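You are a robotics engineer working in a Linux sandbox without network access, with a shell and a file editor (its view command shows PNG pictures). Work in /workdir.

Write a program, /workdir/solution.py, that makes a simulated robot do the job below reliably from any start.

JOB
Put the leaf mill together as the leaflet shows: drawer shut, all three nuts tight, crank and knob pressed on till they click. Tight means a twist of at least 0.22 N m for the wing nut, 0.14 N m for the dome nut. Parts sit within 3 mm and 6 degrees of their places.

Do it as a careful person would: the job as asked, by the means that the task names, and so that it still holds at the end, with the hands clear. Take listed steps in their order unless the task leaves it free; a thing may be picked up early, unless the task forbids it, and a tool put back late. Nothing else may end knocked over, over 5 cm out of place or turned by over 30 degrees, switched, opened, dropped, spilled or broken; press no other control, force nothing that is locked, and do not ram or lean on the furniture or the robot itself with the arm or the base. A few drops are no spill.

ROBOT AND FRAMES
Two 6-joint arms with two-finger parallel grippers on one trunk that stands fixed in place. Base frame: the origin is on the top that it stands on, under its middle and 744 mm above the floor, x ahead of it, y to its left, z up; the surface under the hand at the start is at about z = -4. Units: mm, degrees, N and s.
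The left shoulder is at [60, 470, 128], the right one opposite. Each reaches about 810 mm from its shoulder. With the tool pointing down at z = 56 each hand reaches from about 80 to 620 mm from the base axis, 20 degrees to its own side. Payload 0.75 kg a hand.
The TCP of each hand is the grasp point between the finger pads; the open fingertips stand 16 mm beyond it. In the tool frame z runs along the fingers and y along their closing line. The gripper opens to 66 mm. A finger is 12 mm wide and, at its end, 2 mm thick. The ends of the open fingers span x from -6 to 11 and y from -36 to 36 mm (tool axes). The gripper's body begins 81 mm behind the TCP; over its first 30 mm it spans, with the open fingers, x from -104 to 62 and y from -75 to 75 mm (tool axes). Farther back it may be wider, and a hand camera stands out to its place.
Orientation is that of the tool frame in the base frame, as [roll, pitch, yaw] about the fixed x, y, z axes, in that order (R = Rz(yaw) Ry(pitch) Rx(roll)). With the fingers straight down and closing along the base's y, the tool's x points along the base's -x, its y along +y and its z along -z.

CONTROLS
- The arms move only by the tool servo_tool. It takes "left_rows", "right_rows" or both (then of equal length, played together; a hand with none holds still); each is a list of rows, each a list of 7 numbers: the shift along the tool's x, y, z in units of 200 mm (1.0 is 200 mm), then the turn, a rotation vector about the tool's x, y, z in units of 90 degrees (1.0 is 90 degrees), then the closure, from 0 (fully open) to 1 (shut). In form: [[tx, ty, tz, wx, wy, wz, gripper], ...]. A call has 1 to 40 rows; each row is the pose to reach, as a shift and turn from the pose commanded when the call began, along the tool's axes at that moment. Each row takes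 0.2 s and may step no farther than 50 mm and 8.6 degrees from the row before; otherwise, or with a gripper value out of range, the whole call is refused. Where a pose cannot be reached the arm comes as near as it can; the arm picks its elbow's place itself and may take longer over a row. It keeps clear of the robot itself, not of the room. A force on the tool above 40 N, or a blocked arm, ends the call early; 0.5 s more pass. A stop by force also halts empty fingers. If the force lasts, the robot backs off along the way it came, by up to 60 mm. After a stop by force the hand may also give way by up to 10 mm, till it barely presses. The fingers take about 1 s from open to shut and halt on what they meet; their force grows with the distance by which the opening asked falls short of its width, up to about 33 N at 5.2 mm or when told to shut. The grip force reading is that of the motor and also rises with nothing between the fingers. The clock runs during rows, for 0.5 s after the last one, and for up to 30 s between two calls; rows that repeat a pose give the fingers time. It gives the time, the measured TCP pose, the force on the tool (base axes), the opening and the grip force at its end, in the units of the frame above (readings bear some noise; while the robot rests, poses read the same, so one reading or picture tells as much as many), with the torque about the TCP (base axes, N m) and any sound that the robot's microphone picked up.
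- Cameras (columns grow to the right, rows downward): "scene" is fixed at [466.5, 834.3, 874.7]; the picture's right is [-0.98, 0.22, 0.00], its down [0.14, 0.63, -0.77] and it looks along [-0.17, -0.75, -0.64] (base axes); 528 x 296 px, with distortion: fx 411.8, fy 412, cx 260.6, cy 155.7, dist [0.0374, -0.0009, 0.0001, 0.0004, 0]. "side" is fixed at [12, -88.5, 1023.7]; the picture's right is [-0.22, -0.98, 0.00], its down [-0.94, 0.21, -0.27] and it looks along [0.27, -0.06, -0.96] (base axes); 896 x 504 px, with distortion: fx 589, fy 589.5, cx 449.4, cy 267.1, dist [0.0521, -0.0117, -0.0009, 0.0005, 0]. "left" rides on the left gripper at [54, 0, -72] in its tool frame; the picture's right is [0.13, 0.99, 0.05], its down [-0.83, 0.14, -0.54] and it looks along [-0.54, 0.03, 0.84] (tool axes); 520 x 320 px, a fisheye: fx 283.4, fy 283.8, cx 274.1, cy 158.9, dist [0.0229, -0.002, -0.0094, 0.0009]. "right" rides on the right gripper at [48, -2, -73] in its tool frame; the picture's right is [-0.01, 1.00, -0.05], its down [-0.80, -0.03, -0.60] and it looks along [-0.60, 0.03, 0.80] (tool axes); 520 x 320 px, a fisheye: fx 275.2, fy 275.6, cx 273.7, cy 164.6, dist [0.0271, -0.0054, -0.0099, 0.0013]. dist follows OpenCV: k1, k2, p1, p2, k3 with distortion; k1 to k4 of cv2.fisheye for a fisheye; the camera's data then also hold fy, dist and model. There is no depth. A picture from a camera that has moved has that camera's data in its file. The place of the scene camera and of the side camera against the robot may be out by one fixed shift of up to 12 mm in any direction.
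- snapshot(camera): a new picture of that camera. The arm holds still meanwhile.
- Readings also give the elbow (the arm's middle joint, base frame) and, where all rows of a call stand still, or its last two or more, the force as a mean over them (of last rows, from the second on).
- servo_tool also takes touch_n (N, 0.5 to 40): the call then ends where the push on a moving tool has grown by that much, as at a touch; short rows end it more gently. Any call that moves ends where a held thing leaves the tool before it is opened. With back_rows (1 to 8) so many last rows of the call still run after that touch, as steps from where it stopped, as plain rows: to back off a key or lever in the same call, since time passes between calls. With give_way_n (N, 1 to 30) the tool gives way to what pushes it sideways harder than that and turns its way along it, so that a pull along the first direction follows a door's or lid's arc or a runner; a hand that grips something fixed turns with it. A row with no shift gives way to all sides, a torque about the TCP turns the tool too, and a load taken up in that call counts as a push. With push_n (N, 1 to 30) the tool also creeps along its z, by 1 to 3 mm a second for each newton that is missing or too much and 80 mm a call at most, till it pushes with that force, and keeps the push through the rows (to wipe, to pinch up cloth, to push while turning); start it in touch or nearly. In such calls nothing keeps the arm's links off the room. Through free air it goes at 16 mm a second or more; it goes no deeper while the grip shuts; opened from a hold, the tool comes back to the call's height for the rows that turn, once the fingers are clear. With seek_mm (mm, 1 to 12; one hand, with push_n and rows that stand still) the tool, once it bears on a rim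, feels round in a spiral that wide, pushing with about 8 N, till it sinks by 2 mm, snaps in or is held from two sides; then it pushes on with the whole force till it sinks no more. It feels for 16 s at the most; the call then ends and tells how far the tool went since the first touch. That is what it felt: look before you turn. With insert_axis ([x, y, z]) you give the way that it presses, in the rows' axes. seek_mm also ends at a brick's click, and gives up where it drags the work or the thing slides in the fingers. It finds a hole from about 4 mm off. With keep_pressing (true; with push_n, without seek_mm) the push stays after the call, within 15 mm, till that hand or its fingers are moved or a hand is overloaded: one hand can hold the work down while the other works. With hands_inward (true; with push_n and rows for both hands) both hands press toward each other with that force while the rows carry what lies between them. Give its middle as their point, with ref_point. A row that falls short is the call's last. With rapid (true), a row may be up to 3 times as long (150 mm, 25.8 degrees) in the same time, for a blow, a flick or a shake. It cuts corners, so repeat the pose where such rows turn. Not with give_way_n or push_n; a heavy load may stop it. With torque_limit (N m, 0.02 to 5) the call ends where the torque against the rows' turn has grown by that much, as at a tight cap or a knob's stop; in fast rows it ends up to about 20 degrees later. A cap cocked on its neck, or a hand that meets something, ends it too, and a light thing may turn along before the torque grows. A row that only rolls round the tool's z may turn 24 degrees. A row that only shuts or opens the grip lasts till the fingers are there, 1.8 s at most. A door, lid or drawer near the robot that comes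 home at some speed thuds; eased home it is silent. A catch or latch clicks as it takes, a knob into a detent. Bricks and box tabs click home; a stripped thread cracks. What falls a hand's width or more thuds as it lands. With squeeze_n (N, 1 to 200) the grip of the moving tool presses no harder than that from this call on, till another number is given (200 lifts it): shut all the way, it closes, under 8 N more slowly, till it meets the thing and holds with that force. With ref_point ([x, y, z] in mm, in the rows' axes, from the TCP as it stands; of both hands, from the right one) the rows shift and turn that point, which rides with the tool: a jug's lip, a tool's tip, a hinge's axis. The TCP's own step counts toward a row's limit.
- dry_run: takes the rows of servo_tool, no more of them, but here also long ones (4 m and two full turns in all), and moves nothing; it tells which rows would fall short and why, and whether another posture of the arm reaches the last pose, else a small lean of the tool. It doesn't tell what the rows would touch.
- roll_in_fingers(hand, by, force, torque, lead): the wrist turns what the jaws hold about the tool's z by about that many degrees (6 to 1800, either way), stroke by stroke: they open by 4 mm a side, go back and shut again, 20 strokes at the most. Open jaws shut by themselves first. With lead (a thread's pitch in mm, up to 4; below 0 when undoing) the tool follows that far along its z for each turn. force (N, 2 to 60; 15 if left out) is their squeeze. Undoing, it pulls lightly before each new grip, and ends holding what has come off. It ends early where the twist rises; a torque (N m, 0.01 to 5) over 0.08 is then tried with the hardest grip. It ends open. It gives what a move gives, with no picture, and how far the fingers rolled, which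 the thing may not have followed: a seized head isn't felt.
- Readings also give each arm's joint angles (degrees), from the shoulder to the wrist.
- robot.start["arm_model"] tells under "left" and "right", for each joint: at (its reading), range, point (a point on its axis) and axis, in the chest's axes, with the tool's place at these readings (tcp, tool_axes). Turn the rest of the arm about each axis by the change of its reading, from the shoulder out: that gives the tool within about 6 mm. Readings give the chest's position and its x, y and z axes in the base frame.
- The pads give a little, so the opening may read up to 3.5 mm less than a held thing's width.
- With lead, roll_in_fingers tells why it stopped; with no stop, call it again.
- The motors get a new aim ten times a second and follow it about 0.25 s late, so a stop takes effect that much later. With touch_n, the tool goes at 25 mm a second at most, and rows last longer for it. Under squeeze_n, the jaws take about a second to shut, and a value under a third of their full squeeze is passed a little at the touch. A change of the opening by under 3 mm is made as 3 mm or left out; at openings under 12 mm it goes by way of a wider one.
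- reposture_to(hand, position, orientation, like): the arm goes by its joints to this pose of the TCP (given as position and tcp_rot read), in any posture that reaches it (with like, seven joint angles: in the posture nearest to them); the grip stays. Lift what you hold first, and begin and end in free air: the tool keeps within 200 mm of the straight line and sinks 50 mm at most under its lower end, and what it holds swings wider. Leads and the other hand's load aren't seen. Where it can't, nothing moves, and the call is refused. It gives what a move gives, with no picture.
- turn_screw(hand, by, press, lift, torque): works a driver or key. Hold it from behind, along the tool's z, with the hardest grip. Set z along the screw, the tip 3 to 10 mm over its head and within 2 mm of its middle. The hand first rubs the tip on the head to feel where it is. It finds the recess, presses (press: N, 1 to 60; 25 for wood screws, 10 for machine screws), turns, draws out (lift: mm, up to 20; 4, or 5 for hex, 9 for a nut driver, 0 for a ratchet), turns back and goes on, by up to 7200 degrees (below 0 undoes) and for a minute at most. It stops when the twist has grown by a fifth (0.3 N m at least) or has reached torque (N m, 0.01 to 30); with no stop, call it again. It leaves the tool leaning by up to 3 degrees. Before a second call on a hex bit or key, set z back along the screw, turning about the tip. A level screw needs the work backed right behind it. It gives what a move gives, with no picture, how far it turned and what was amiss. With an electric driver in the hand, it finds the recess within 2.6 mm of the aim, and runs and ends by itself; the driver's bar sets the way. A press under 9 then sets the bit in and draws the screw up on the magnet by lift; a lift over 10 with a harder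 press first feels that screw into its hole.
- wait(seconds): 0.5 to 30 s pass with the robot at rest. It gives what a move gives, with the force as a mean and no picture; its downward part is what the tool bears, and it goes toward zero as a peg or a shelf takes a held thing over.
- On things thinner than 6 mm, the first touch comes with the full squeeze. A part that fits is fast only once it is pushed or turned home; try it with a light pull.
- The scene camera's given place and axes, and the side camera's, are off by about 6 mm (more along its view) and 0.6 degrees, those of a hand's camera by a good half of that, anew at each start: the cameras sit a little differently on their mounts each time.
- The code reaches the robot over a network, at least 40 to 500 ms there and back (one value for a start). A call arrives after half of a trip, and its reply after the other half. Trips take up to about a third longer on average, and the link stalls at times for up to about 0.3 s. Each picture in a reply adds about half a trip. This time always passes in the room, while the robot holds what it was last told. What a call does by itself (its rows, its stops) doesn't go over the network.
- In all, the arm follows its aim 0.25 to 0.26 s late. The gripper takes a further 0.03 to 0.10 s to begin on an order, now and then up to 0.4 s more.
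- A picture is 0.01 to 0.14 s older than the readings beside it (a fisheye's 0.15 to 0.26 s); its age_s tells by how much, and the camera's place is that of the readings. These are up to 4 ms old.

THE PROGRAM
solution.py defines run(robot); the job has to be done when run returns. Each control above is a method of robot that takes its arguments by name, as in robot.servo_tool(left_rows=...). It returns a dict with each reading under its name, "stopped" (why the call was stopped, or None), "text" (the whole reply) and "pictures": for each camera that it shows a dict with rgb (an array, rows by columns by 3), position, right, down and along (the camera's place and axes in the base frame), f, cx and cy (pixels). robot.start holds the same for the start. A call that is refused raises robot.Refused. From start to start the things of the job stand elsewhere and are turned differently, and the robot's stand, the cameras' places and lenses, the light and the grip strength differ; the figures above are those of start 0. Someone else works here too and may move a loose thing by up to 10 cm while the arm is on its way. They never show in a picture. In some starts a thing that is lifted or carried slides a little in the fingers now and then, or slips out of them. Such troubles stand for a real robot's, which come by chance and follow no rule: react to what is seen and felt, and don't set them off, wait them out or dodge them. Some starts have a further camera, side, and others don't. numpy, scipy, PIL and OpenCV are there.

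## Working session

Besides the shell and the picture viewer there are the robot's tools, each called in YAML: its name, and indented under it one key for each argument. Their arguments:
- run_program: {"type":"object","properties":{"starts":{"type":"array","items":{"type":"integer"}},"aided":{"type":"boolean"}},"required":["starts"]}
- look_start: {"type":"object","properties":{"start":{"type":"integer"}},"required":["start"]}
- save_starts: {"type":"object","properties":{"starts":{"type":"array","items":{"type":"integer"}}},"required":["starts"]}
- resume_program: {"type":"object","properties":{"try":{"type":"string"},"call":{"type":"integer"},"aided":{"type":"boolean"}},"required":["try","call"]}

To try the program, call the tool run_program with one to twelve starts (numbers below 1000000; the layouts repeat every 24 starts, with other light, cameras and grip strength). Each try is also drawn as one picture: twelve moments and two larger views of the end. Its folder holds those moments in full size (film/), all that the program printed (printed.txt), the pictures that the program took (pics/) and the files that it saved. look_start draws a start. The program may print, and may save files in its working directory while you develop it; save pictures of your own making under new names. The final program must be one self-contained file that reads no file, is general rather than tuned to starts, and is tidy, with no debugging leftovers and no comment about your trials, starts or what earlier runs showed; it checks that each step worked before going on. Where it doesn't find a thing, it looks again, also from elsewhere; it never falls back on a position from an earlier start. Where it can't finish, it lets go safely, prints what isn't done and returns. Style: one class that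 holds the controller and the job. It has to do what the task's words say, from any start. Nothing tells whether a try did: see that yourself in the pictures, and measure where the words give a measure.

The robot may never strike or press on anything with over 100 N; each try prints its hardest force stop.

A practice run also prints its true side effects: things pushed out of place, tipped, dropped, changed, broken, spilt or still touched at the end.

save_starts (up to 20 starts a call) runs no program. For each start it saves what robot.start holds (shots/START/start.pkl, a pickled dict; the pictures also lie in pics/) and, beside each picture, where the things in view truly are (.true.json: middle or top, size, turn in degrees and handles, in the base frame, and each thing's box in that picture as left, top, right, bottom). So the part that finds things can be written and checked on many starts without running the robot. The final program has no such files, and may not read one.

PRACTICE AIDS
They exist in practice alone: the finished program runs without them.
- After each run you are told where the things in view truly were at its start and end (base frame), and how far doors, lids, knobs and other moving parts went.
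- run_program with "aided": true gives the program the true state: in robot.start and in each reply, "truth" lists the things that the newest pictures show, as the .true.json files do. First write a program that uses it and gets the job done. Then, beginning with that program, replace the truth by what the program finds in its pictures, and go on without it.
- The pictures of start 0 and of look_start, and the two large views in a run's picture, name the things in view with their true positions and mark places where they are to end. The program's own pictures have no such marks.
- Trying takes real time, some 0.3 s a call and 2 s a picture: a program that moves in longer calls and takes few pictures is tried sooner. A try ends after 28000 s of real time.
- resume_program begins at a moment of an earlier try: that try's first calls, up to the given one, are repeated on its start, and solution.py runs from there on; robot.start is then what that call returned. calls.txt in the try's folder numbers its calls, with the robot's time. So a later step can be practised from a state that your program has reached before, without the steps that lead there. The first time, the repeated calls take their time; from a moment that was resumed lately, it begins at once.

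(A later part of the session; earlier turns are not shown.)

```bash
cd /workdir && cat src/z1_move.py src/z2_see.py
```

```text
# ---------------------------------------------------------------- the robot and the job

class Trouble(Exception):
    """A step didn't work out."""


class Lost(Trouble):
    """A part isn't where it should be."""

    def __init__(self, thing):
        super().__init__(f"the {thing.name} isn't where it was")
        self.thing = thing


class MillBuilder:
    """Drives both arms, keeps track of the parts and puts the mill together."""

    def __init__(self, robot):
        self.robot, self.things, self.clicked = robot, [], False
        self.steps = [SimpleNamespace(**vars(step)) for step in STEPS]
        self.table, self.scale, self.mill, self.forms = -5.0, 1.0, None, build_forms()
        self.right, self.left = self.arms = [SimpleNamespace(
            name=name, errors=0 * ERROR_SPREAD, closure=0.0, load=None, grip=None, slipped=False, busy=False, mounts=[])
            for name in SIDES]
        self.note(robot.start)
        for arm in self.arms:
            self.lose_aim(arm)

    # ------------------------------------------------------------ moving

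    def note(self, reply):
        """Takes over the readings of a reply."""
        for arm in self.arms:
            axes = Rotation.from_euler("xyz", reply[f"{arm.name}_tcp_rot"], degrees=True).as_matrix()
            arm.read = pose(reply[f"{arm.name}_position"], axes)
            arm.joints = joints_at(arm.name, arm.read)
            arm.tool = tool_poses(arm.name, arm.joints[None], arm.errors)[0]
            arm.opening, arm.force = reply[f"{arm.name}_opening"], np.array(reply[f"{arm.name}_ft_force"])
            arm.torque = np.array(reply[f"{arm.name}_wrist_torque"])
        heard = reply.get("text", "").partition("heard:")[2]
        self.clicked |= "snap" in heard or "click" in heard
        return reply

    def lose_aim(self, arm):
        """Estimates the commanded pose after the robot has changed it by itself."""
        torques = joint_torques(arm.name, arm.joints, -arm.force, 0 * EZ)
        arm.aim, arm.landings = read_pose(arm.name, arm.joints + joint_lag(arm.joints, np.zeros(6)) + torques * JOINT_GIVE), 0

    @staticmethod
    def rows(arm, aims):
        rows, twist = [], 0 * EZ
        for move in inverse(arm.aim) @ aims:
            short = turn_of(move[:3, :3])
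            twist = min(short, short - 360 * unit(short), key=lambda way: length(way - twist))
            rows.append(np.r_[move[:3, 3] / 200, twist / 90, arm.closure].tolist())
        return {f"{arm.name}_rows": rows}

    def command(self, arm, aims, **options):
        """Plays commanded poses as rows. The reply tells under "cut" whether they were cut short."""
        for first in range(0, len(aims), 20):
            reply = self.note(self.robot.servo_tool(**self.rows(arm, aims[first:first + 20]), **options))
            reply["cut"] = bool(reply["stopped"]) or "now the measured one" in reply["text"]
            arm.slipped |= "left the tool" in reply["text"]
            if reply["cut"]:
                self.lose_aim(arm)
                break
            arm.aim = aims[:first + 20][-1]
        return reply

    def follow(self, arm, path, push=None, **options):
        """Leads the joints' readings along a path, each aimed ahead by its lag. In free air, the
        landing corrects what is known of the commanded pose. In touch, push is the force to build up."""
        aims, last, way = [arm.aim], arm.joints, np.zeros(6)
        for count, joints in enumerate(path, 1):
            way, last = np.clip(way + (joints - last) / 0.08, -1, 1), joints
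            pressed = 0 if push is None else JOINT_GIVE * joint_torques(arm.name, joints, push * count / len(path), PAD)
            pressed /= max(1, length((read_pose(arm.name, joints + pressed) - read_pose(arm.name, joints))[:3, 3]) / 48)
            lag = joint_lag(joints, np.clip(way + pressed / 0.15, -1, 1)) + pressed
            aims += line(aims[-1], read_pose(arm.name, joints + lag), 48, 8.3)
        reply = self.command(arm, aims[1:] + aims[-1:] * 2, **options)
        miss = inverse(read_pose(arm.name, last)) @ arm.read
        astray = length(miss[:3, 3]) > (8 if push is None else 15) and length(arm.force) < 8
        if (push is None or astray) and not reply["cut"]:
            arm.landings = 0 if astray else arm.landings + 1
            gain = 1 if astray else max(0.3, 1 / arm.landings) * min(1, (2 + 8 / arm.landings) / length(miss[:3, 3]))
            arm.aim = arm.aim @ pose(miss[:3, 3] * gain, turn(turn_of(miss[:3, :3]) * gain))
            print("      miss", arm.read[:3, :3] @ miss[:3, 3]) #D
        return reply

    def glide(self, arm, goal, step=10.0, **options):
        """Moves the tool along a straight line, by step mm a row."""
        path = joints_for(arm, line(arm.tool, goal, step, max(2, step / 3), ease=True))
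        if leeway(path).min() < -3:
            raise Trouble("a pose is out of reach")
        return self.follow(arm, path, **options)

    def settle(self, arm, goal, within=0.6):
        """Brings the tool to a pose in free air, trying again where it lands off."""
        for _ in range(5):
            if self.glide(arm, goal, 6)["stopped"]:
                raise Trouble("the hand met something")
            if length((goal[:3, 3] - arm.tool[:3, 3]) * [1, 1, 0.4]) < within:
                return
            if arm.force[2] > 10 and arm.tool[2, 3] > goal[2, 3] + 3:
                raise Trouble("the hand came down on something")
        if length((goal - arm.tool)[:3, 3]) > 8:
            raise Trouble("the hand doesn't get to its place")

    def swing(self, arm, goal):
        """Goes to a pose by the joints, without regard to what stands on the table."""
        if self.follow(arm, joint_path(arm, arm.joints, joints_for(arm, [goal])[0]))["stopped"]:
            raise Trouble("the hand met something")

    def room(self, left_out=None, *more):
        """A measure of how far points in the tool frame stay from everything, at many tool poses."""
        skins = [apply(thing.pose, thing.form.skin * thing.scale) for thing in self.things if thing is not left_out]
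        tree = cKDTree(np.vstack([*skins, *more]), balanced_tree=False)

        def clearance(tools, points, most=25.0):
            placed = points @ np.swapaxes(tools[..., :3, :3], -1, -2) + tools[..., None, :3, 3]
            leaflet = off_leaflet(apply(inverse(self.mill.pose), placed))
            return np.minimum(np.minimum(tree.query(placed, distance_upper_bound=most)[0], leaflet).min(-1), most)

        return clearance

    def is_allowed(self, arm, tool):
        """Whether the robot lets the hand go that near to its own body."""
        nearer = shifted(tool, 5 * unit((shoulder(arm.name) - tool[:3, 3]) * [1, 1, 0]))
        joints = joints_for(arm, [shifted(nearer, EZ * height) for height in (100, 50, 0)])
        path = [read_pose(arm.name, angles) for angles in (*np.linspace(arm.joints, joints[0], 4)[1:], *joints[1:])]
        short_rows = self.robot.dry_run(**self.rows(arm, path))["text"].partition("(")[0]
        return str(len(path)) not in short_rows

    def travel(self, arm, goal):
        """Goes up, across and down to a pose, as high as is needed to clear everything."""
        points, clearance = hand_points(arm.opening), self.room(arm.load)
        if arm.load:
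            skin = arm.load.form.skin
            points = np.vstack([points, apply(arm.grip, skin[::1 + len(skin) // 500] * arm.load.scale)])
        ends = np.array([arm.tool, goal])
        wanted, best = min(18.0, clearance(ends, points).min() + 8), None
        for height in ends[:, 2, 3].max() + np.arange(0, 260, 15):
            tops = within_reach(arm, shifted(ends, np.outer(height - ends[:, 2, 3], EZ)))
            rise, fall = (joints_for(arm, line(*pair, 25, 7, ease=True)) for pair in ((arm.tool, tops[0]), (tops[1], goal)))
            across = np.array(joint_path(arm, rise[-1], joints_for(arm, tops)[1]))
            tools = tool_poses(arm.name, np.linspace(across[0], across[-1], 2 * len(across)), arm.errors)
            room = min(clearance(tools, points).min(), (tools[:, 2, :3] @ points.T + tools[:, 2, 3:]).min() - self.table)
            room += 3 * min(0, 2 + leeway(np.vstack([rise, fall])).min())
            if best is None or room > best[0]:
                best = room, np.vstack([rise, across, fall])
            if room >= wanted:
                break
        if best[0] < 3:
            raise Trouble("there is no free way")
        if self.follow(arm, best[1])["stopped"]:
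            raise Trouble("the hand was stopped on its way")

    def open_to(self, arm, opening, **options):
        """Sets the fingers, with the arm at rest."""
        arm.closure = float(np.clip(1 - opening / 66, 0, 1))
        return self.command(arm, [arm.aim] * 2, **options)

    def park(self, arm):
        if length((arm.tool - PARKED[arm.name])[:3, 3]) > 30 and not arm.busy:
            self.travel(arm, PARKED[arm.name])

    def make_way_for(self, arm):
        self.park(self.left if arm is self.right else self.right)

    # ------------------------------------------------------------ seeing

    def look(self, arm):
        """Takes a picture with a hand's camera."""
        picture = self.robot.snapshot(camera=arm.name)["pictures"][arm.name]
        if len(arm.mounts) < 10:
            axes = np.transpose([picture["right"], picture["down"], picture["along"]])
            arm.mounts.append(inverse(arm.read) @ pose(picture["position"], axes))
            mean = np.mean(arm.mounts, axis=0)
            arm.mount = pose(mean[:3, 3], Rotation.from_matrix(mean[:3, :3]).as_matrix())
            arm.focal = np.array([picture["f"], picture["fy"]])
        view = SimpleNamespace(arm=arm, joints=arm.joints, rgb=np.asarray(picture["rgb"], np.uint8),
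                               dist=picture["dist"], middle=np.array([picture["cx"], picture["cy"]]))
        view.opening = arm.opening #D
        place_view(view)
        view.edges, view.clear = edge_field(view.rgb), clear_of_fingers(view, arm.opening)
        return view

    def look_at(self, arm, spot, count=2, distance=125.0, yaw=None):
        """Pictures of a spot from about that far and from different sides, the first one towards yaw."""
        yaws, leans, ranges = np.mgrid[0:360:20, -20:21:10, 0:121:30].reshape(3, -1)
        tools = np.array([pose(spot, hand_axes(*angles)) @ pose((distance + more) * np.array([0.62, 0, -0.78]) - [50, 0, -72])
                          for *angles, more in zip(yaws, leans, ranges)])
        joints, points = joints_for(arm, tools), hand_points(66)
        merit = -ranges / 30 - np.abs(leans) / 25 - np.abs(joints[:, 5]) / 200
        merit[(leeway(joints) < 4) | (tools[:, 2, 3] < self.table + 55) | (self.cramping(arm, tools) > 0)] = -np.inf
        clearance, wanted, views = self.room(), heading(-arm.tool[:3, 0]) if yaw is None else yaw, []
        while len(views) < count and np.isfinite(merit.max()):
            best = np.argmax(merit - np.abs(wrapped(yaws - wanted)) / (200 if yaw is None else 30))
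            if clearance(shifted(tools[best], np.outer((0, 40), EZ)), points).min() > 14:
                self.travel(arm, tools[best])
                if arm.closure:
                    self.open_to(arm, 66)
                views.append(self.look(arm))
                merit -= np.maximum(0, 1 - np.abs(wrapped(yaws - yaws[best])) / 80) * 6
            merit[best] = -np.inf
        return views

    def survey(self):
        """Pictures of the whole table, taken with both hands."""
        views = []
        for arm in (self.left, self.right):
            if self.things:
                self.make_way_for(arm)
            arm.closure = 0.0
            for x, y, z, yaw, lean, roll in LOOKOUTS[arm.name]:
                tool = pose((x, y, z), hand_axes(yaw, lean) @ turn(EX * roll))
                if self.things:
                    self.travel(arm, within_reach(arm, shifted(tool[None], EZ * max(0, 275 - z)))[0])
                else:
                    self.swing(arm, tool)
                views.append(self.look(arm))
        return views

    def calibrate(self, views, rounds):
        self.table, disagreement = calibrate(self.arms, views, self.table, rounds)
        print("cal", self.table, disagreement) #D
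        for arm in self.arms:
            arm.tool = tool_poses(arm.name, arm.joints[None], arm.errors)[0]
        if disagreement > 1:
            raise Trouble("the pictures of the table don't agree")

    def new_thing(self, name):
        return SimpleNamespace(name=name, kind=KINDS[name], form=self.forms[name], scale=self.scale, pose=None,
                               on_mill=False, tried=[])

    def named(self, name):
        return next(thing for thing in self.things if thing.name == name)

    def nearer_arm(self, spot):
        return self.left if length((spot - shoulder("right"))[:2]) > 560 and spot[1] > 0 else self.right

    def neighbours(self, thing, frame):
        """The things that may hide some of this one."""
        return [other for other in self.things if other is not thing and length(
            other.pose[:2, 3] - frame[:2, 3]) < other.form.radius + thing.form.radius + other.form.top]

    def likeness(self, thing, frame, views):
        """How well edges and colour in the views bear out a thing at that pose: over 0.4 if it is there."""
        return agreement(thing, frame, views, others=self.neighbours(thing, frame))[0] - colour_penalty(
            thing, tint_of(thing, frame, views))

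    def is_free(self, thing, frame):
        """Whether a thing could be there without reaching into another or into the leaflet."""
        points = apply(frame, thing.form.core * thing.scale)
        x, y, _ = apply(inverse(self.mill.pose), points.mean(0))
        return not (x > 205 and -230 < y < 200) and not any(
            is_solid(other.form, apply(inverse(other.pose), points) / other.scale).mean() > 0.15
            for other in self.neighbours(thing, frame))

    def likely_poses(self, thing, chart, views, rests):
        """The likeliest poses of a thing on the chart, the best one first."""
        spots, results = [], []
        for rest in rests:
            period = thing.kind.period if abs(rest[2, 2]) > 0.99 else 360
            yaws = np.arange(0, period or 1, min(12, 260 / thing.form.radius))
            spots += [(score, frame, period) for score, frame in chart.spots(thing, rest, yaws, 60) if self.is_free(thing, frame)]
        for _, frame, period in sorted(spots, key=lambda spot: -spot[0])[:4 + len(rests)]:
            near = nearest_views(thing, frame, views, 4)
            if period and thing.form.radius < 25 > thing.form.top:
                turns = upright(apply(frame, thing.form.middle), np.arange(0, period, 12)) @ shifted(frame, -apply(frame, thing.form.middle))
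                frame = max(turns, key=lambda turned: agreement(thing, turned, near)[0])
            frame, quality = fit(thing, frame, near, [3, 3, 0, 0, 0, 8 * bool(period)], reaches=(2, 1.2), about=pose(frame[:3, 3]))
            merit = self.likeness(thing, frame, near) + quality / 2 + 0.08 * (frame[2, 2] > 0.99) - 0.55
            results.append((merit * sum(len(seen_edges(thing, frame, view)) for view in near) / max(1, len(near)), merit, frame))
        # Of several ways to rest, the one that explains the most edges wins.
        results.sort(key=lambda result: -max(result[:2]) if len(rests) > 1 else -result[1])
        print("likely", thing.name, *[f"{l:.2f}{f[:2, 3].round()}{arccos(f[2, 2]):.0f}" for _, l, f in results[:2]]) #D
        return [frame for *_, frame in results]

    def chart_things(self, views):
        """Finds the mill's base, which tells the size of all parts, and then the parts."""
        chart = Chart(views, self.table, *TABLE)
        self.mill, guesses = self.new_thing("base"), []
        for self.mill.scale in np.arange(0.9, 1.15, 0.02):
            guesses.append((*chart.spots(self.mill, pose(EZ * self.table), np.arange(-16, 17, 2), 1)[0], self.mill.scale))
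        _, frame, self.mill.scale = max(guesses, key=lambda guess: guess[0])
        self.mill.pose, _ = fit(self.mill, frame, nearest_views(self.mill, frame, views, 8), [5, 5, 0, 0, 0, 5], grow=3)
        self.scale, self.things = self.mill.scale, [self.mill]
        for name in list(KINDS)[1:]:
            for _ in range(KINDS[name].count):
                thing = self.new_thing(name)
                if name == "spindle":
                    thing.pose = self.in_peg_block()
                else:
                    rest = pose(EZ * (self.table + PLATE_REST * self.scale * (name == "clamp plate")))
                    thing.pose = self.likely_poses(thing, chart, views, [rest])[0]
                self.things.append(thing)

    def in_peg_block(self):
        return shifted(self.named("peg block").pose, EZ * 4.5 * self.scale)

    def find_things(self):
        """Finds everything from high up. Then closer views refine the calibration and the base's place."""
        views = self.survey()
        self.calibrate(views, CALIBRATION_ROUNDS)
        self.chart_things(views)
        close = self.look_at(self.right, self.seat(0, DECK)[:3, 3], 5, 170)
        spots = [thing.pose[:3, 3] for thing in self.things if thing.form.radius < 30]
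        for arm in self.arms:
            self.make_way_for(arm)
            own = [spot for spot in spots if self.nearer_arm(spot) is arm] + [np.array([x, 40, self.table]) for x in (170, 330)]
            for number, spot in enumerate(sorted(own, key=lambda spot: abs(spot[1]))):
                views += self.look_at(arm, spot, 1, 164, heading(spot - shoulder(arm.name)) + 70 * (number % 3 - 1))
        self.make_way_for(self.right)
        table = self.table
        self.calibrate(views + close, CALIBRATION_ROUNDS[-1:])
        for thing in self.things:
            thing.pose = shifted(thing.pose, EZ * (self.table - table))
        self.mill.pose, quality = fit(self.mill, self.mill.pose, close, [3, 3, 0.05, 0, 0, 3], grow=2, reaches=(2, 1.5, 1.2))
        print("base", quality, self.mill.pose[:3, 3], heading(self.mill.pose[:3, 0]), self.mill.scale, self.scale) #D
        if quality < 0.2:
            raise Trouble("the mill's base isn't found")
        self.scale = self.mill.scale
        for thing in self.things:
            thing.scale = self.scale
        self.plate_rest = apply(self.named("clamp plate").pose, table_grid((-55, -80), (56, 81), 10, 0).reshape(-1, 3))

    def refit(self, thing, views):
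        """Fits a resting thing anew near where it was last seen. Tells whether it is there."""
        if thing.name == "spindle" and thing.pose[2, 2] > 0.9:
            there = self.refit(self.named("peg block"), views)
            waist = apply(self.in_peg_block(), EZ * 14)
            way = unit(apply(thing.pose, EZ * 130) - waist)
            thing.pose = pose(waist - 14 * way, turn(np.degrees(np.cross(thing.pose[:3, 2], way))) @ thing.pose[:3, :3])
            return there
        others, turns = self.neighbours(thing, thing.pose), thing.kind.period > 0 or abs(thing.pose[2, 2]) < 0.99
        frame, _ = locate(thing, thing.pose, views, [3, 3, 0, 0, 0, 4 * turns], others, pose(thing.pose[:3, 3]))
        likeness = self.likeness(thing, frame, views)
        print("refit", thing.name, round(likeness, 2), frame[:3, 3] - thing.pose[:3, 3]) #D
        if likeness > 0.27:
            thing.pose = frame
        for view in views: self.show(view, thing, "pre") #D
        return likeness > 0.27

    def find_again(self, thing):
        """Looks for a thing where it was last seen, then round there, and then all over the table."""
        step, last = next(step for step in self.steps if step.thing is thing), thing.pose
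        thing.on_mill = length((last - self.goal_of(step))[:2, 3]) < 15 and step.name != "drawer"
        if thing.on_mill:
            with suppress(Lost):
                self.is_seated(step)
                return
        thing.on_mill, spot = False, np.append(last[:2, 3], self.table)
        if thing.name == "spindle" and self.find_spindle() > 0.2:
            return
        rests = [shifted(rest, EZ * self.table) for rest in resting_poses(thing)]
        if thing.name == "clamp plate":
            rests.append(pose(EZ * (self.table + PLATE_REST * self.scale)))
        for wide in (False, True):
            arm = self.nearer_arm(spot)
            self.make_way_for(arm)
            views = self.survey() if wide else self.look_at(arm, spot, 4, 270)
            chart = Chart(views, self.table, *(TABLE if wide else np.clip([spot[:2] - 190, spot[:2] + 190], *TABLE)))
            for frame in self.likely_poses(thing, chart, views, rests)[:2 + wide]:
                thing.pose, arm = frame, self.nearer_arm(frame[:3, 3])
                self.make_way_for(arm)
                middle, size = middle_of(thing), max(thing.form.radius, thing.form.top / 2)
                views = self.look_at(arm, middle, 3, 125 + size)
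                chart = Chart(views, self.table, middle - size - 40, middle + size + 40)
                thing.pose = (self.likely_poses(thing, chart, views, rests) or [frame])[0]
                if self.refit(thing, views):
                    return
        thing.pose = last
        raise Trouble(f"the {thing.name} isn't found")

    def check_place(self, spot, radius, left_out):
        """Makes sure that nothing has been moved on to a place: the loose things round it are where they were."""
        near = [thing for thing in self.things if thing.kind.grasps and not thing.on_mill and thing is not left_out
                and length((thing.pose[:3, 3] - spot)[:2]) < 100 + radius + thing.form.radius]
        self.make_way_for(arm := self.nearer_arm(spot))
        views = self.look_at(arm, spot, 3, 300) if near else []
        for thing in near:
            if self.likeness(thing, thing.pose, nearest_views(thing, thing.pose, views, 2)) < 0.25:
                self.make_way_for(arm := self.nearer_arm(thing.pose[:3, 3]))
                if not self.refit(thing, self.look_at(arm, thing.pose[:3, 3], 1, 170 + thing.form.radius)):
                    raise Lost(thing)

    def check_grip(self, arm):
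        """Sees how the load sits in the fingers. Its weight may have drawn it down, which looks much like
        a shift towards the camera, or round if it is held off its middle."""
        thing, view, pads, held = arm.load, self.look(arm), arm.tool @ pose(PAD - 4 * EZ), arm.tool @ arm.grip
        play = {"hopper": [1.5, 0.7, 0.7, 2, 2.5, 6], "drawer": [1.5, 0.4, 0.3, 0.3, 1, 1], "spindle": [0, 0.4, 0, 0.3, 0, 0]
                }.get(thing.name, [1.5, 0.4, 0.15, 0.3, 0.5, 1.0 * bool(thing.kind.period)])
        middle, small = thing.form.middle * thing.scale, max(thing.form.radius, thing.form.top) < 40
        plumb = upright(pads[:3, 3], heading(pads[:3, 1]) - 90)
        swing = 8 * (abs(apply(inverse(plumb) @ held, middle)[0]) > 10)
        firm, quality = locate(thing, held, [view], play, about=pads)
        spread = [play[0] / 4, play[1], 3, play[3], play[4] + swing, play[5]]
        loose, loose_quality = locate(thing, shifted(held, EZ * -2), [view], spread, about=plumb)
        sunk, shift = (apply(firm, middle) - apply(loose, middle))[2], (inverse(pads) @ firm @ inverse(held) @ pads)[0, 3]
        slid = sunk > 1 and loose_quality - quality > (-0.03 if abs(shift) > 1 else 0.18 + 0.06 * small)
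        thing.pose = loose if slid else firm
        d = inverse(arm.tool) @ thing.pose #D
        print("SLID\n" * int(slid) + "grip", thing.name, round(quality, 2), round(loose_quality, 2), round(shift, 1), round(sunk, 1), d[:3, 3] - arm.grip[:3, 3], turn_of(d[:3, :3] @ arm.grip[:3, :3].T)) #D
        arm.grip = inverse(arm.tool) @ thing.pose
        self.show(view, thing, "held") #D

    def find_spindle(self):
        """Sees how the spindle leans in its foot bearing or its peg block. Returns the share of its edges matched."""
        spindle = self.named("spindle")
        foot, play = (self.seat(0, SPINDLE_FOOT), 0.2) if spindle.on_mill else (self.in_peg_block(), 1)
        self.make_way_for(self.right)
        views = self.look_at(self.right, apply(foot, EZ * 133 * self.scale), 2, 135)
        old = spindle.pose #D
        spindle.pose, quality = locate(spindle, foot, views, [play, play, 0.05, 2.5, 2.5, 0], self.neighbours(spindle, foot))
        print("spindle", round(quality, 2), "tip", spindle.pose[:2, 2] * 145, "moved", (spindle.pose - old)[:2, 2] * 145) #D
        for view in views: self.show(view, spindle, "spin") #D
        self.tell("spindle") #D
        return quality

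    def measure(self, thing, spread, yaw=None, about=None):
        """Sees from two sides how a part sits on the mill. Returns the share of its edges matched."""
        top = apply(thing.pose, thing.form.middle * [1, 1, 1.7] * thing.scale)
        views = self.look_at(self.right, top, 2, 120 + thing.form.radius / 2, yaw)
        near, far = (locate(thing, thing.pose, views, np.multiply(spread, wider), self.neighbours(thing, thing.pose), about)
                     for wider in (1, [2, 2, 3, 2, 2, 4]))
        thing.pose, quality = far if far[1] > near[1] + 0.1 else near
        print("measure", thing.name, round(near[1], 2), round(far[1], 2), apply(inverse(self.mill.pose), thing.pose[:3, 3]) / self.scale, turn_of((inverse(self.mill.pose) @ thing.pose)[:3, :3])[2].round(1), "tilt", arccos(thing.pose[2, 2]).round(1)) #D
        for view in views: self.show(view, thing, "seat") #D
        self.tell(thing.name) #D
        return quality
```

```bash
cd /workdir && sed -n 1,380p src/z3_job.py
```

```text
    # ------------------------------------------------------------ taking and putting down

    @staticmethod
    def cramping(arm, tools):
        """By how many mm the hand comes nearer to the robot's own body than is surely allowed."""
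        points = hand_points(66)[260:] @ np.swapaxes(tools[..., :2, :3], -1, -2) + tools[..., None, :2, 3]
        return np.maximum(0, np.maximum(130 - length(points - shoulder(arm.name)[:2]), 80 - length(points)).max(-1))

    def stance(self, arm, thing, grasp, frame, period, clearance, rise):
        """The best of the like turns of a thing's frame for a grasp: its merit, and that frame."""
        frames = frame @ upright((0, 0, 0), np.arange(0, 360, period or 15))
        tools, points = frames @ hand_on(grasp, thing.scale), hand_points(min(66, grasp.width * thing.scale + 2 * grasp.gap))
        low, high = np.split(joints_for(arm, np.vstack([tools, shifted(tools, EZ * rise)])), 2)
        reach, heights = np.minimum(leeway(low), leeway(high)), tools[:, 2, :3] @ points.T + tools[:, 2, 3:] - self.table
        usable = np.flatnonzero((reach > 0) & (heights > np.where(points[:, 2] > -20, -0.5, 6)).all(1))
        if len(usable):
            frames, tools = frames[usable], tools[usable]
            room = np.min([clearance(shifted(tools, EZ * height), points, 9.0) for height in (0, 10, 25, 45)], axis=0)
            cramping = self.cramping(arm, tools)
            merit = np.minimum(reach[usable], 12) / 4 - np.abs(low[usable, 5]) / 90 + room - cramping / 3
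            for tried in thing.tried:
                merit -= 5 * (length((tools - tried)[:, :3, 3]) < 20) * ((tools * tried)[:, :3, :3].sum((1, 2)) > 2.8)
            for best in [i for i in np.argsort(-merit) if room[i] > 2][:6]:
                if not cramping[best] or self.is_allowed(arm, tools[best]):
                    return merit[best], frames[best]
        return -np.inf, frame

    def choose_grasp(self, arm, thing, goal, step=None, grasps=()):
        """A grasp that suits a thing both where it is and at its goal, with its frames at the two places.
        Without a step, the goal is another place on the table."""
        clearance, options = self.room(thing), []
        period, rise = (step.period, (step.stops[0] - step.z) * self.scale + 12) if step else (thing.kind.period, 45)
        for grasp in grasps or thing.kind.grasps:
            if step and grasp.spare and not thing.on_mill:
                continue
            merit, start = self.stance(arm, thing, grasp, thing.pose, thing.kind.period, clearance, 45)
            if np.isfinite(merit):
                more, end = self.stance(arm, thing, grasp, goal, period, clearance, rise)
                if step and step.name == "drawer":
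                    more = min(more, self.stance(arm, thing, grasp, goal @ pose(EX * 48), period, clearance, rise)[0])
                options.append((merit + more - abs(grasp.lean) / 10 - 3 * grasp.spare, grasp, start, end))
        merit, *choice = max(options, key=lambda option: option[0], default=[-np.inf])
        print("grasp", thing.name, arm.name, round(merit, 1), choice and (choice[0].lean, choice[0].width)) #D
        return choice if np.isfinite(merit) else None

    def grip(self, arm, thing, grasp):
        """Looks at a thing from close by and closes the fingers on it."""
        hand, width = hand_on(grasp, thing.scale), grasp.width * thing.scale
        arm.closure = max(0.0, 1 - (width + 2 * grasp.gap) / 66)
        above = (thing.form.skin - grasp.point) @ thing.pose[2, :3] * thing.scale
        self.travel(arm, shifted(thing.pose @ hand, EZ * (above.max() + 25)))
        if not thing.on_mill and not self.refit(thing, [self.look(arm)]) and not self.refit(
                thing, self.look_at(arm, thing.pose[:3, 3], 2, 140 + thing.form.radius)):
            raise Lost(thing)
        thing.tried.append(thing.pose @ hand)
        self.settle(arm, shifted(thing.pose @ hand, EZ * (above.max() + 5)), 1.2)
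        self.settle(arm, shifted(thing.pose @ hand, EZ * 0.3), 0.8)
        self.open_to(arm, 0)
        print("width", thing.name, arm.opening, round(width, 1)) #D
        if abs(arm.opening - width + 0.8) > 2.5:
            raise Trouble(f"the {thing.name} isn't between the fingers") if len(thing.tried) % 2 else Lost(thing)
        thing.tried.pop()
        arm.load, arm.grip, arm.held_width, arm.slipped = thing, inverse(arm.tool) @ thing.pose, arm.opening, False
        arm.grip[1, 3], arm.rest = inverse(hand)[1, 3], resting(thing, thing.pose[:3, :3])

    def take(self, arm, thing, grasp):
        self.make_way_for(arm)
        self.grip(arm, thing, grasp)
        for _ in range(2 if thing.name == "spindle" else 1):
            self.glide(arm, shifted(arm.tool, EZ * 20), 6)
            self.check_load(arm)
            self.check_grip(arm)

    def check_load(self, arm):
        if arm.slipped or arm.opening < min(2.5, arm.held_width / 2):
            thing, arm.load = arm.load, None
            thing.pose = arm.tool @ arm.grip
            raise Lost(thing)

    def release(self, arm, gap=5.0, rise=30.0):
        """Lets go and lifts the hand off."""
        if arm.load:
            arm.load.pose, arm.load = arm.tool @ arm.grip, None
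        self.open_to(arm, arm.opening + 2 * gap + 1)
        self.glide(arm, shifted(arm.tool, EZ * rise), 8)

    def set_down(self, arm, frame):
        tool = frame @ inverse(arm.grip)
        self.travel(arm, shifted(tool, EZ * 20))
        self.check_load(arm)
        self.glide(arm, shifted(tool, EZ * 4), 6)
        self.glide(arm, shifted(tool, EZ * -2), 2, push=0 * EZ)
        thing = arm.load
        self.release(arm)
        thing.pose = pose((*thing.pose[:2, 3], frame[2, 3]), frame[:3, :3])

    def free_places(self, arm, thing, rest):
        """Poses on the table where a hand may leave a thing, resting like this, for the right hand; the best first."""
        spots = table_grid((130, -460), (480, 130), 20, self.table).reshape(-1, 3)
        yaws = heading(self.mill.pose[:3, 0]) + np.arange(0, (thing.kind.period or 1) if rest[2, 2] > 0.99 else 360, 45)
        frames = upright(spots[:, None], yaws).reshape(-1, 4, 4) @ rest
        skin = thing.form.skin[::1 + len(thing.form.skin) // 60] * thing.scale
        kept = [self.plate_rest] + [self.drawer_way()] * (not self.named("drawer").on_mill and thing.name != "drawer")
        room, places = self.room(thing, *kept)(frames, skin, 45.0), frames[:, :3, 3]
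        merit = room - length(places - thing.pose[:3, 3]) / 50 - np.maximum(0, 200 - length(places)) / 2
        for hand in {arm.name, "right"}:
            merit -= np.maximum(0, np.abs(length((places - shoulder(hand))[:, :2]) - 385) - 135) / 4
        chosen = []
        while len(chosen) < 25 and room[best := merit.argmax()] > 12:
            chosen.append(frames[best])
            merit -= 3 * (length(places - places[best]) < 30) + 99 * (np.arange(len(merit)) == best)
        return chosen

    def move_aside(self, step):
        """Either hand sets a part down at a free place from where the right hand can fit it. A part that
        has fallen over may first have to be laid so that the right hand can stand it up."""
        thing, stands = step.thing, step.name != "spindle"
        rests = [resting(thing)] * stands
        if thing.pose[2, 2] < 0.99:
            rests += [rest for rest in resting_poses(thing) if abs(rest[2, 2]) < 0.7]
        for rest, arm in product(rests, sorted(self.arms, key=lambda arm: arm is not self.nearer_arm(thing.pose[:3, 3]))):
            grasps = [grasp for grasp in thing.kind.grasps if self.choose_grasp(arm, thing, thing.pose, grasps=[grasp])]
            for frame in self.free_places(arm, thing, rest) if grasps else ():
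                if choice := self.choose_grasp(arm, thing, frame, grasps=grasps):
                    grasp, start, thing.pose = choice
                    if stands and rest[2, 2] < 0.99:
                        suits = self.choose_grasp(self.right, thing, upright((*frame[:2, 3], self.table), heading(frame[:3, 1]) - 90))
                    else:
                        suits = self.choose_grasp(self.right, thing, self.goal_of(step), step)
                    frame, thing.pose = thing.pose, start
                    if suits:
                        self.check_place(frame[:3, 3], thing.form.radius + 15, thing)
                        self.take(arm, thing, grasp)
                        self.set_down(arm, frame)
                        if start[2, 2] < 0.99:
                            self.find_again(thing)
                        return
        raise Trouble(f"the {thing.name} can't be brought within reach")

    def prepare(self, step):
        """Sees to it that the right hand can take a step's part. Returns the grasp and its frames."""
        for _ in range(4):
            if choice := self.choose_grasp(self.right, step.thing, self.goal_of(step), step):
                return choice
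            if step.thing.on_mill:
                break
            self.move_aside(step)
        raise Trouble(f"there is no way to take the {step.name}")

    # ------------------------------------------------------------ fitting parts

    def seat(self, y, z, x=0.0):
        """A pose in the finished mill."""
        return self.mill.pose @ pose(np.array([x, y, z]) * self.scale)

    def in_mill(self, frame):
        """The place of a pose in the mill, at the parts' middle size."""
        return apply(inverse(self.mill.pose), frame[:3, 3]) / self.scale

    def goal_of(self, step):
        if step.name == "drawer":
            return self.seat(0, SILL, FRONT - 84.5)
        if step.name == "knob" and self.named("crank").on_mill:
            return self.named("crank").pose @ pose(np.array([0, step.y, step.z - CRANK_FOOT]) * self.scale)
        if step.name == "flanged bush" and self.named("bearing bar").on_mill:
            x, y, _ = self.in_mill(self.named("bearing bar").pose)
            return self.seat(y, step.z, x)
        return self.seat(step.y, step.z)

    def way_down(self, step, goal):
        """The poses that a part goes through. Near the spindle's tip, it leans with the spindle."""
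        foot, lean = pose(self.seat(0, SPINDLE_FOOT)[:3, 3]), np.degrees(np.cross(EZ, self.named("spindle").pose[:3, 2]))
        heights = np.array([step.stops[0] + 12, step.stops[0] + 3, *step.stops[1:], step.z + step.tight])
        leaning = np.interp(step.stops[0] - heights, (14.5, 19), (1, 0)) * on_spindle(step)
        return [foot @ pose(axes=turn(lean * share)) @ inverse(foot) @ goal @ pose(EZ * (z - step.z) * self.scale)
                for z, share in zip(heights, leaning)]

    def feed(self, frame):
        """Moves the right hand's load straight to a pose, in touch. Returns by how much it falls short."""
        arm = self.right
        goal = frame @ inverse(arm.grip)
        way = unit(goal[:3, 3] - arm.tool[:3, 3])
        self.glide(arm, goal, 4, push=0 * EZ, touch_n=14)
        print('   off', (arm.tool @ arm.grip - frame)[:3, 3].round(1), 'z', self.in_mill(arm.tool @ arm.grip)[2].round(1)) #D
        self.check_load(arm)
        return (goal - arm.tool)[:3, 3] @ way

    def lead(self, frames, way):
        """Leads the load this way through the poses. Where it catches, it is drawn back and tried
        a little aside. Tells whether it got through."""
        arm, aside = self.right, np.eye(4)
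        across, swivel = unit(np.cross(way, EY)), 0.7 * (arm.load.name == "clamp plate")
        for frame in frames:
            # The spindle goes aside with the part; a tilt centres the bore's mouth on the shoulder under its thread.
            tries, tilt = 0, 1.8 * (length(self.in_mill(frame) - EZ * 191) < 6)
            while self.feed(frame @ aside) > (2.2 if frame is not frames[-1] or tries < 2 else 3.2):
                tries += 1
                print("STUCK", arm.load.name, tries) #D
                if tries > 22:
                    return False
                offset = turn(way * 137.5 * tries) @ across * [1, 1 + 2 * abs(way[0]), 1] @ frame[:3, :3]
                aside = pose(offset * 0.55 * (1 + (tries - 1) % 14) ** 0.5,
                             turn(np.cross(EZ, offset) * tilt * (1 + tries % 3) + EZ * swivel * (tries % 3 - 1)))
                back = shifted(frame @ aside, way * ((arm.tool @ arm.grip - frame)[:3, 3] @ way - 2.5))
                self.feed(back)
                if arm.load.name == "hopper":
                    self.check_grip(arm)
                self.settle(arm, back @ inverse(arm.grip), 0.9)
            aside = pose(aside[:3, 3] * 0.7)
        return True

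    def press(self, force, tool=None):
        """The right hand presses with a force where it stands, or towards a pose."""
        arm = self.right
        return not self.follow(arm, joints_for(arm, [arm.tool if tool is None else tool] * 5), push=force)["stopped"]

    def bring(self, step):
        """Takes a step's part, from the table or from where it got stuck, and leads it down as far
        as it goes freely. Returns its goal, or None if it didn't get there."""
        arm, thing = self.right, step.thing
        grasp, thing.pose, goal = self.prepare(step)
        if thing.on_mill:
            self.grip(arm, thing, grasp)
            twist = heading((inverse(goal) @ thing.pose)[:3, 0])
            goal = goal @ upright((0, 0, 0), twist - wrapped(twist, step.period or 1))
        else:
            self.take(arm, thing, grasp)
        hover, entry, *frames, last = self.way_down(step, goal)
        if not thing.on_mill:
            self.travel(arm, hover @ inverse(arm.grip))
            self.check_load(arm)
            self.check_grip(arm)
            self.settle(arm, entry @ inverse(arm.grip))
            self.clicked = False
        through = self.lead(frames[int(thing.on_mill):step.loose], -EZ)
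        if through and step.loose:
            if thing.on_mill:
                self.check_grip(arm)
            self.settle(arm, frames[step.loose - 1] @ inverse(arm.grip))
        below = [frame for frame in frames[step.loose:] if frame[2, 3] < (arm.tool @ arm.grip)[2, 3]]
        through = through and self.lead(below + [last], -EZ)
        if not through and not thing.on_mill and self.in_mill(arm.tool @ arm.grip)[2] > step.stops[0] - 5:
            raise Trouble(f"the {thing.name} doesn't go on")
        thing.on_mill = True
        return goal if through else None

    def is_seated(self, step, margin=2.2):
        """Sees whether a part that is on the mill has come down to its place."""
        thing, goal = step.thing, self.goal_of(step)
        if step.name == "spindle":
            quality = self.find_spindle()
        else:
            tilt, high = 3 if step.name == "hopper" else 1.5, (thing.pose - goal)[2, 3]
            starts, fits = [shifted(thing.pose, EZ * max(0, -high)), upright(goal[:3, 3], heading(thing.pose[:3, 0]))], []
            for thing.pose in starts[:1 + (high > 9)]:
                fits.append((self.measure(thing, [1, 1, 3, tilt, tilt, 2 * bool(thing.kind.period)]), thing.pose))
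            quality, thing.pose = max(fits, key=lambda fitted: fitted[0])
        if quality < (0.15 if step.name in ("dome nut", "knob") else 0.25 - 0.02 * step.tries):
            raise Lost(thing)
        high = (thing.pose - goal)[2, 3] - 0.4 * step.tries
        seated = high < margin and arccos(thing.pose[2, 2]) < (3 + 0.5 * step.tries if step.name == "hopper" else 6)
        if seated and high < 2.2 and step.name != "spindle":
            thing.pose = upright((*thing.pose[:2, 3], goal[2, 3]), heading(thing.pose[:3, 0]))
        return seated

    def press_home(self, step, goal):
        """Presses a tight part down with a fingertip on each side of its rim. Returns how high it is left."""
        arm, thing, axes = self.right, step.thing, (goal @ inverse(self.right.grip))[:3, :3]
        top = np.append(thing.pose[:2, 3], goal[2, 3] + thing.form.top * self.scale)
        if step.name == "crank":
            top[2] = self.seat(0, CRANK_TOP)[2, 3]
        end = pose(top, axes) @ pose(EX * np.clip(axes[2, 0] * 20, -5, 5) - PAD)
        self.settle(arm, shifted(end, EZ * 9), 1.5)
        self.open_to(arm, step.rim * self.scale - 2)
        self.settle(arm, shifted(end, EZ * 7), 0.7)
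        self.glide(arm, end, 3, push=0 * EZ)
        for force in (8, 15, 21, 26, 30, 33, 36, 39):
            if self.clicked or arm.force[2] > 32 or not self.press(-EZ * force, end):
                break
            print("   pressed", round(force), arm.force[2], (arm.tool - end)[:3, 3].round(1)) #D
        high = (arm.tool - end)[2, 3]
        self.press(0 * EZ)
        self.glide(arm, shifted(arm.tool, EZ * 6), 4)
        self.open_to(arm, arm.opening + 8)
        return high

    def mount(self, step):
        """Puts a part in its place and presses it home."""
        arm, thing, high = self.right, step.thing, 0.0
        if (on_spindle(step) or step.name == "spindle") and not thing.on_mill:
            self.find_spindle()
        goal = self.bring(step)
        for force in (5, 10)[:0 if goal is None else 1 + bool(step.tight)]:
            self.press(-EZ * force, goal @ inverse(arm.grip))
            print("   pressed", round(force), (arm.tool @ arm.grip - goal)[:3, 3].round(1)) #D
        if step.name == "spindle" and self.in_mill(arm.tool @ arm.grip)[2] < step.z - 2.2 - step.tries / 2:
            thing.on_mill, step.tries = False, step.tries + 1
            self.glide(arm, shifted(arm.tool, EZ * 40), 6)
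            raise Trouble("the spindle has gone down beside its bearing")
        self.press(0 * EZ)
        self.release(arm, 4, 3)
        if step.tight and goal is not None and not self.clicked:
            high = self.press_home(step, goal)
        self.glide(arm, shifted(arm.tool, EZ * (self.seat(0, step.stops[0] + 15) - arm.tool @ arm.grip)[2, 3]), 8)
        unheard = step.name == "crank" and not self.clicked and step.tries < 2
        if not self.is_seated(step, 4 if self.clicked else 2.2) or high > 2 + 0.4 * step.tries or unheard:
            raise Trouble(f"the {thing.name} isn't home")

    def fit_knob(self, step):
        """Sets the knob on its pin and squeezes it home against the crank's underside, which spares the spindle."""
        arm, knob = self.right, step.thing
        self.turn_crank(0, 5)
        if not knob.on_mill or not self.is_seated(step, 8):
            self.bring(step)
            self.release(arm, 4, 35)
            self.find_crank()
            step.tight = 4.5  # let go, it slides down as far as its catch
            knob.pose = shifted(self.goal_of(step), EZ * step.tight)
            if not self.is_seated(step, 8):
                raise Trouble("the knob sticks on its pin")
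        if not self.clicked:
            middle = apply(self.named("crank").pose, np.array([0, -CRANK_THROW, 23]) * self.scale)
            level = pose(middle, self.mill.pose[:3, :3] @ hand_axes(90, 90) @ turn(EZ * 90)) @ pose(EZ * 10 - PAD)
            arm.closure = 0.0
            self.travel(arm, level @ pose(EZ * -50))
            try:
                self.settle(arm, level @ pose(EZ * -30), 1.5)
                self.show(self.look(arm), [knob, self.named("crank")], "pinch", False) #D
                self.settle(arm, level, 1)
                self.show(self.look(arm), [knob, self.named("crank")], "pinch", False) #D
                self.open_to(arm, 0)
                self.show(self.look(arm), [knob, self.named("crank")], "pinch", False); self.tell("crank") #D
                for force in (4, 8, 0):
                    if not self.clicked or not force:
                        self.press(-EZ * force, level)
                squeezed = arm.opening / self.scale
                print("squeezed", squeezed, self.clicked) #D
            finally:
                self.open_to(arm, 66)
                self.glide(arm, level @ pose(EZ * -50))
            if not self.clicked and (step.tries < 2 or abs(squeezed - 44.6) > 1.5):
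                raise Trouble("the knob hasn't clicked")
        knob.pose = self.goal_of(step)

    # ------------------------------------------------------------ the drawer

    def drawer_way(self):
        """Points on the stretch of table that the drawer passes over."""
        return apply(self.mill.pose, table_grid((FRONT - 116, -48), (FRONT, 49), 4, 12).reshape(-1, 3) * self.scale)

    def insert_drawer(self, step):
        """Clears the way and sets the drawer half into its opening."""
        arm, drawer, way = self.right, step.thing, cKDTree(self.drawer_way())
        self.check_place(self.seat(0, 0, FRONT - 58)[:3, 3], 60, drawer)
        for other in self.steps[1:]:
            if way.query(apply(other.thing.pose, other.thing.form.skin * self.scale))[0].min() < 6:
                self.move_aside(other)
        grasp, drawer.pose, mouth = self.prepare(step)
        self.take(arm, drawer, grasp)
        self.travel(arm, shifted(mouth @ inverse(arm.grip), EZ * 20 - EX * 4))
        self.check_load(arm)
        self.check_grip(arm)
        self.settle(arm, shifted(mouth @ inverse(arm.grip), EZ * 5))
        self.feed(mouth)
        if not self.lead([mouth @ pose((depth, 0, 0.7)) for depth in (9, 15, 48)], mouth[:3, 0]):
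            self.feed(mouth @ pose((-4, 0, 1)))
            raise Trouble("the drawer doesn't go in")
        drawer.on_mill = True
        self.release(arm, 4, 50)

    def fit_drawer(self, step):
        """Inserts the drawer and pushes it shut with the fingertips."""
        arm, drawer = self.right, step.thing
        if not drawer.on_mill:
            self.insert_drawer(step)
        start, end = (self.seat(0, SILL + 17, x) @ fingertips(0, 15) for x in (self.in_mill(drawer.pose)[0] - 45, FRONT - 30))
        arm.closure = 0.5
        self.travel(arm, shifted(start, EZ * 40))
        self.settle(arm, start, 1.5)
```

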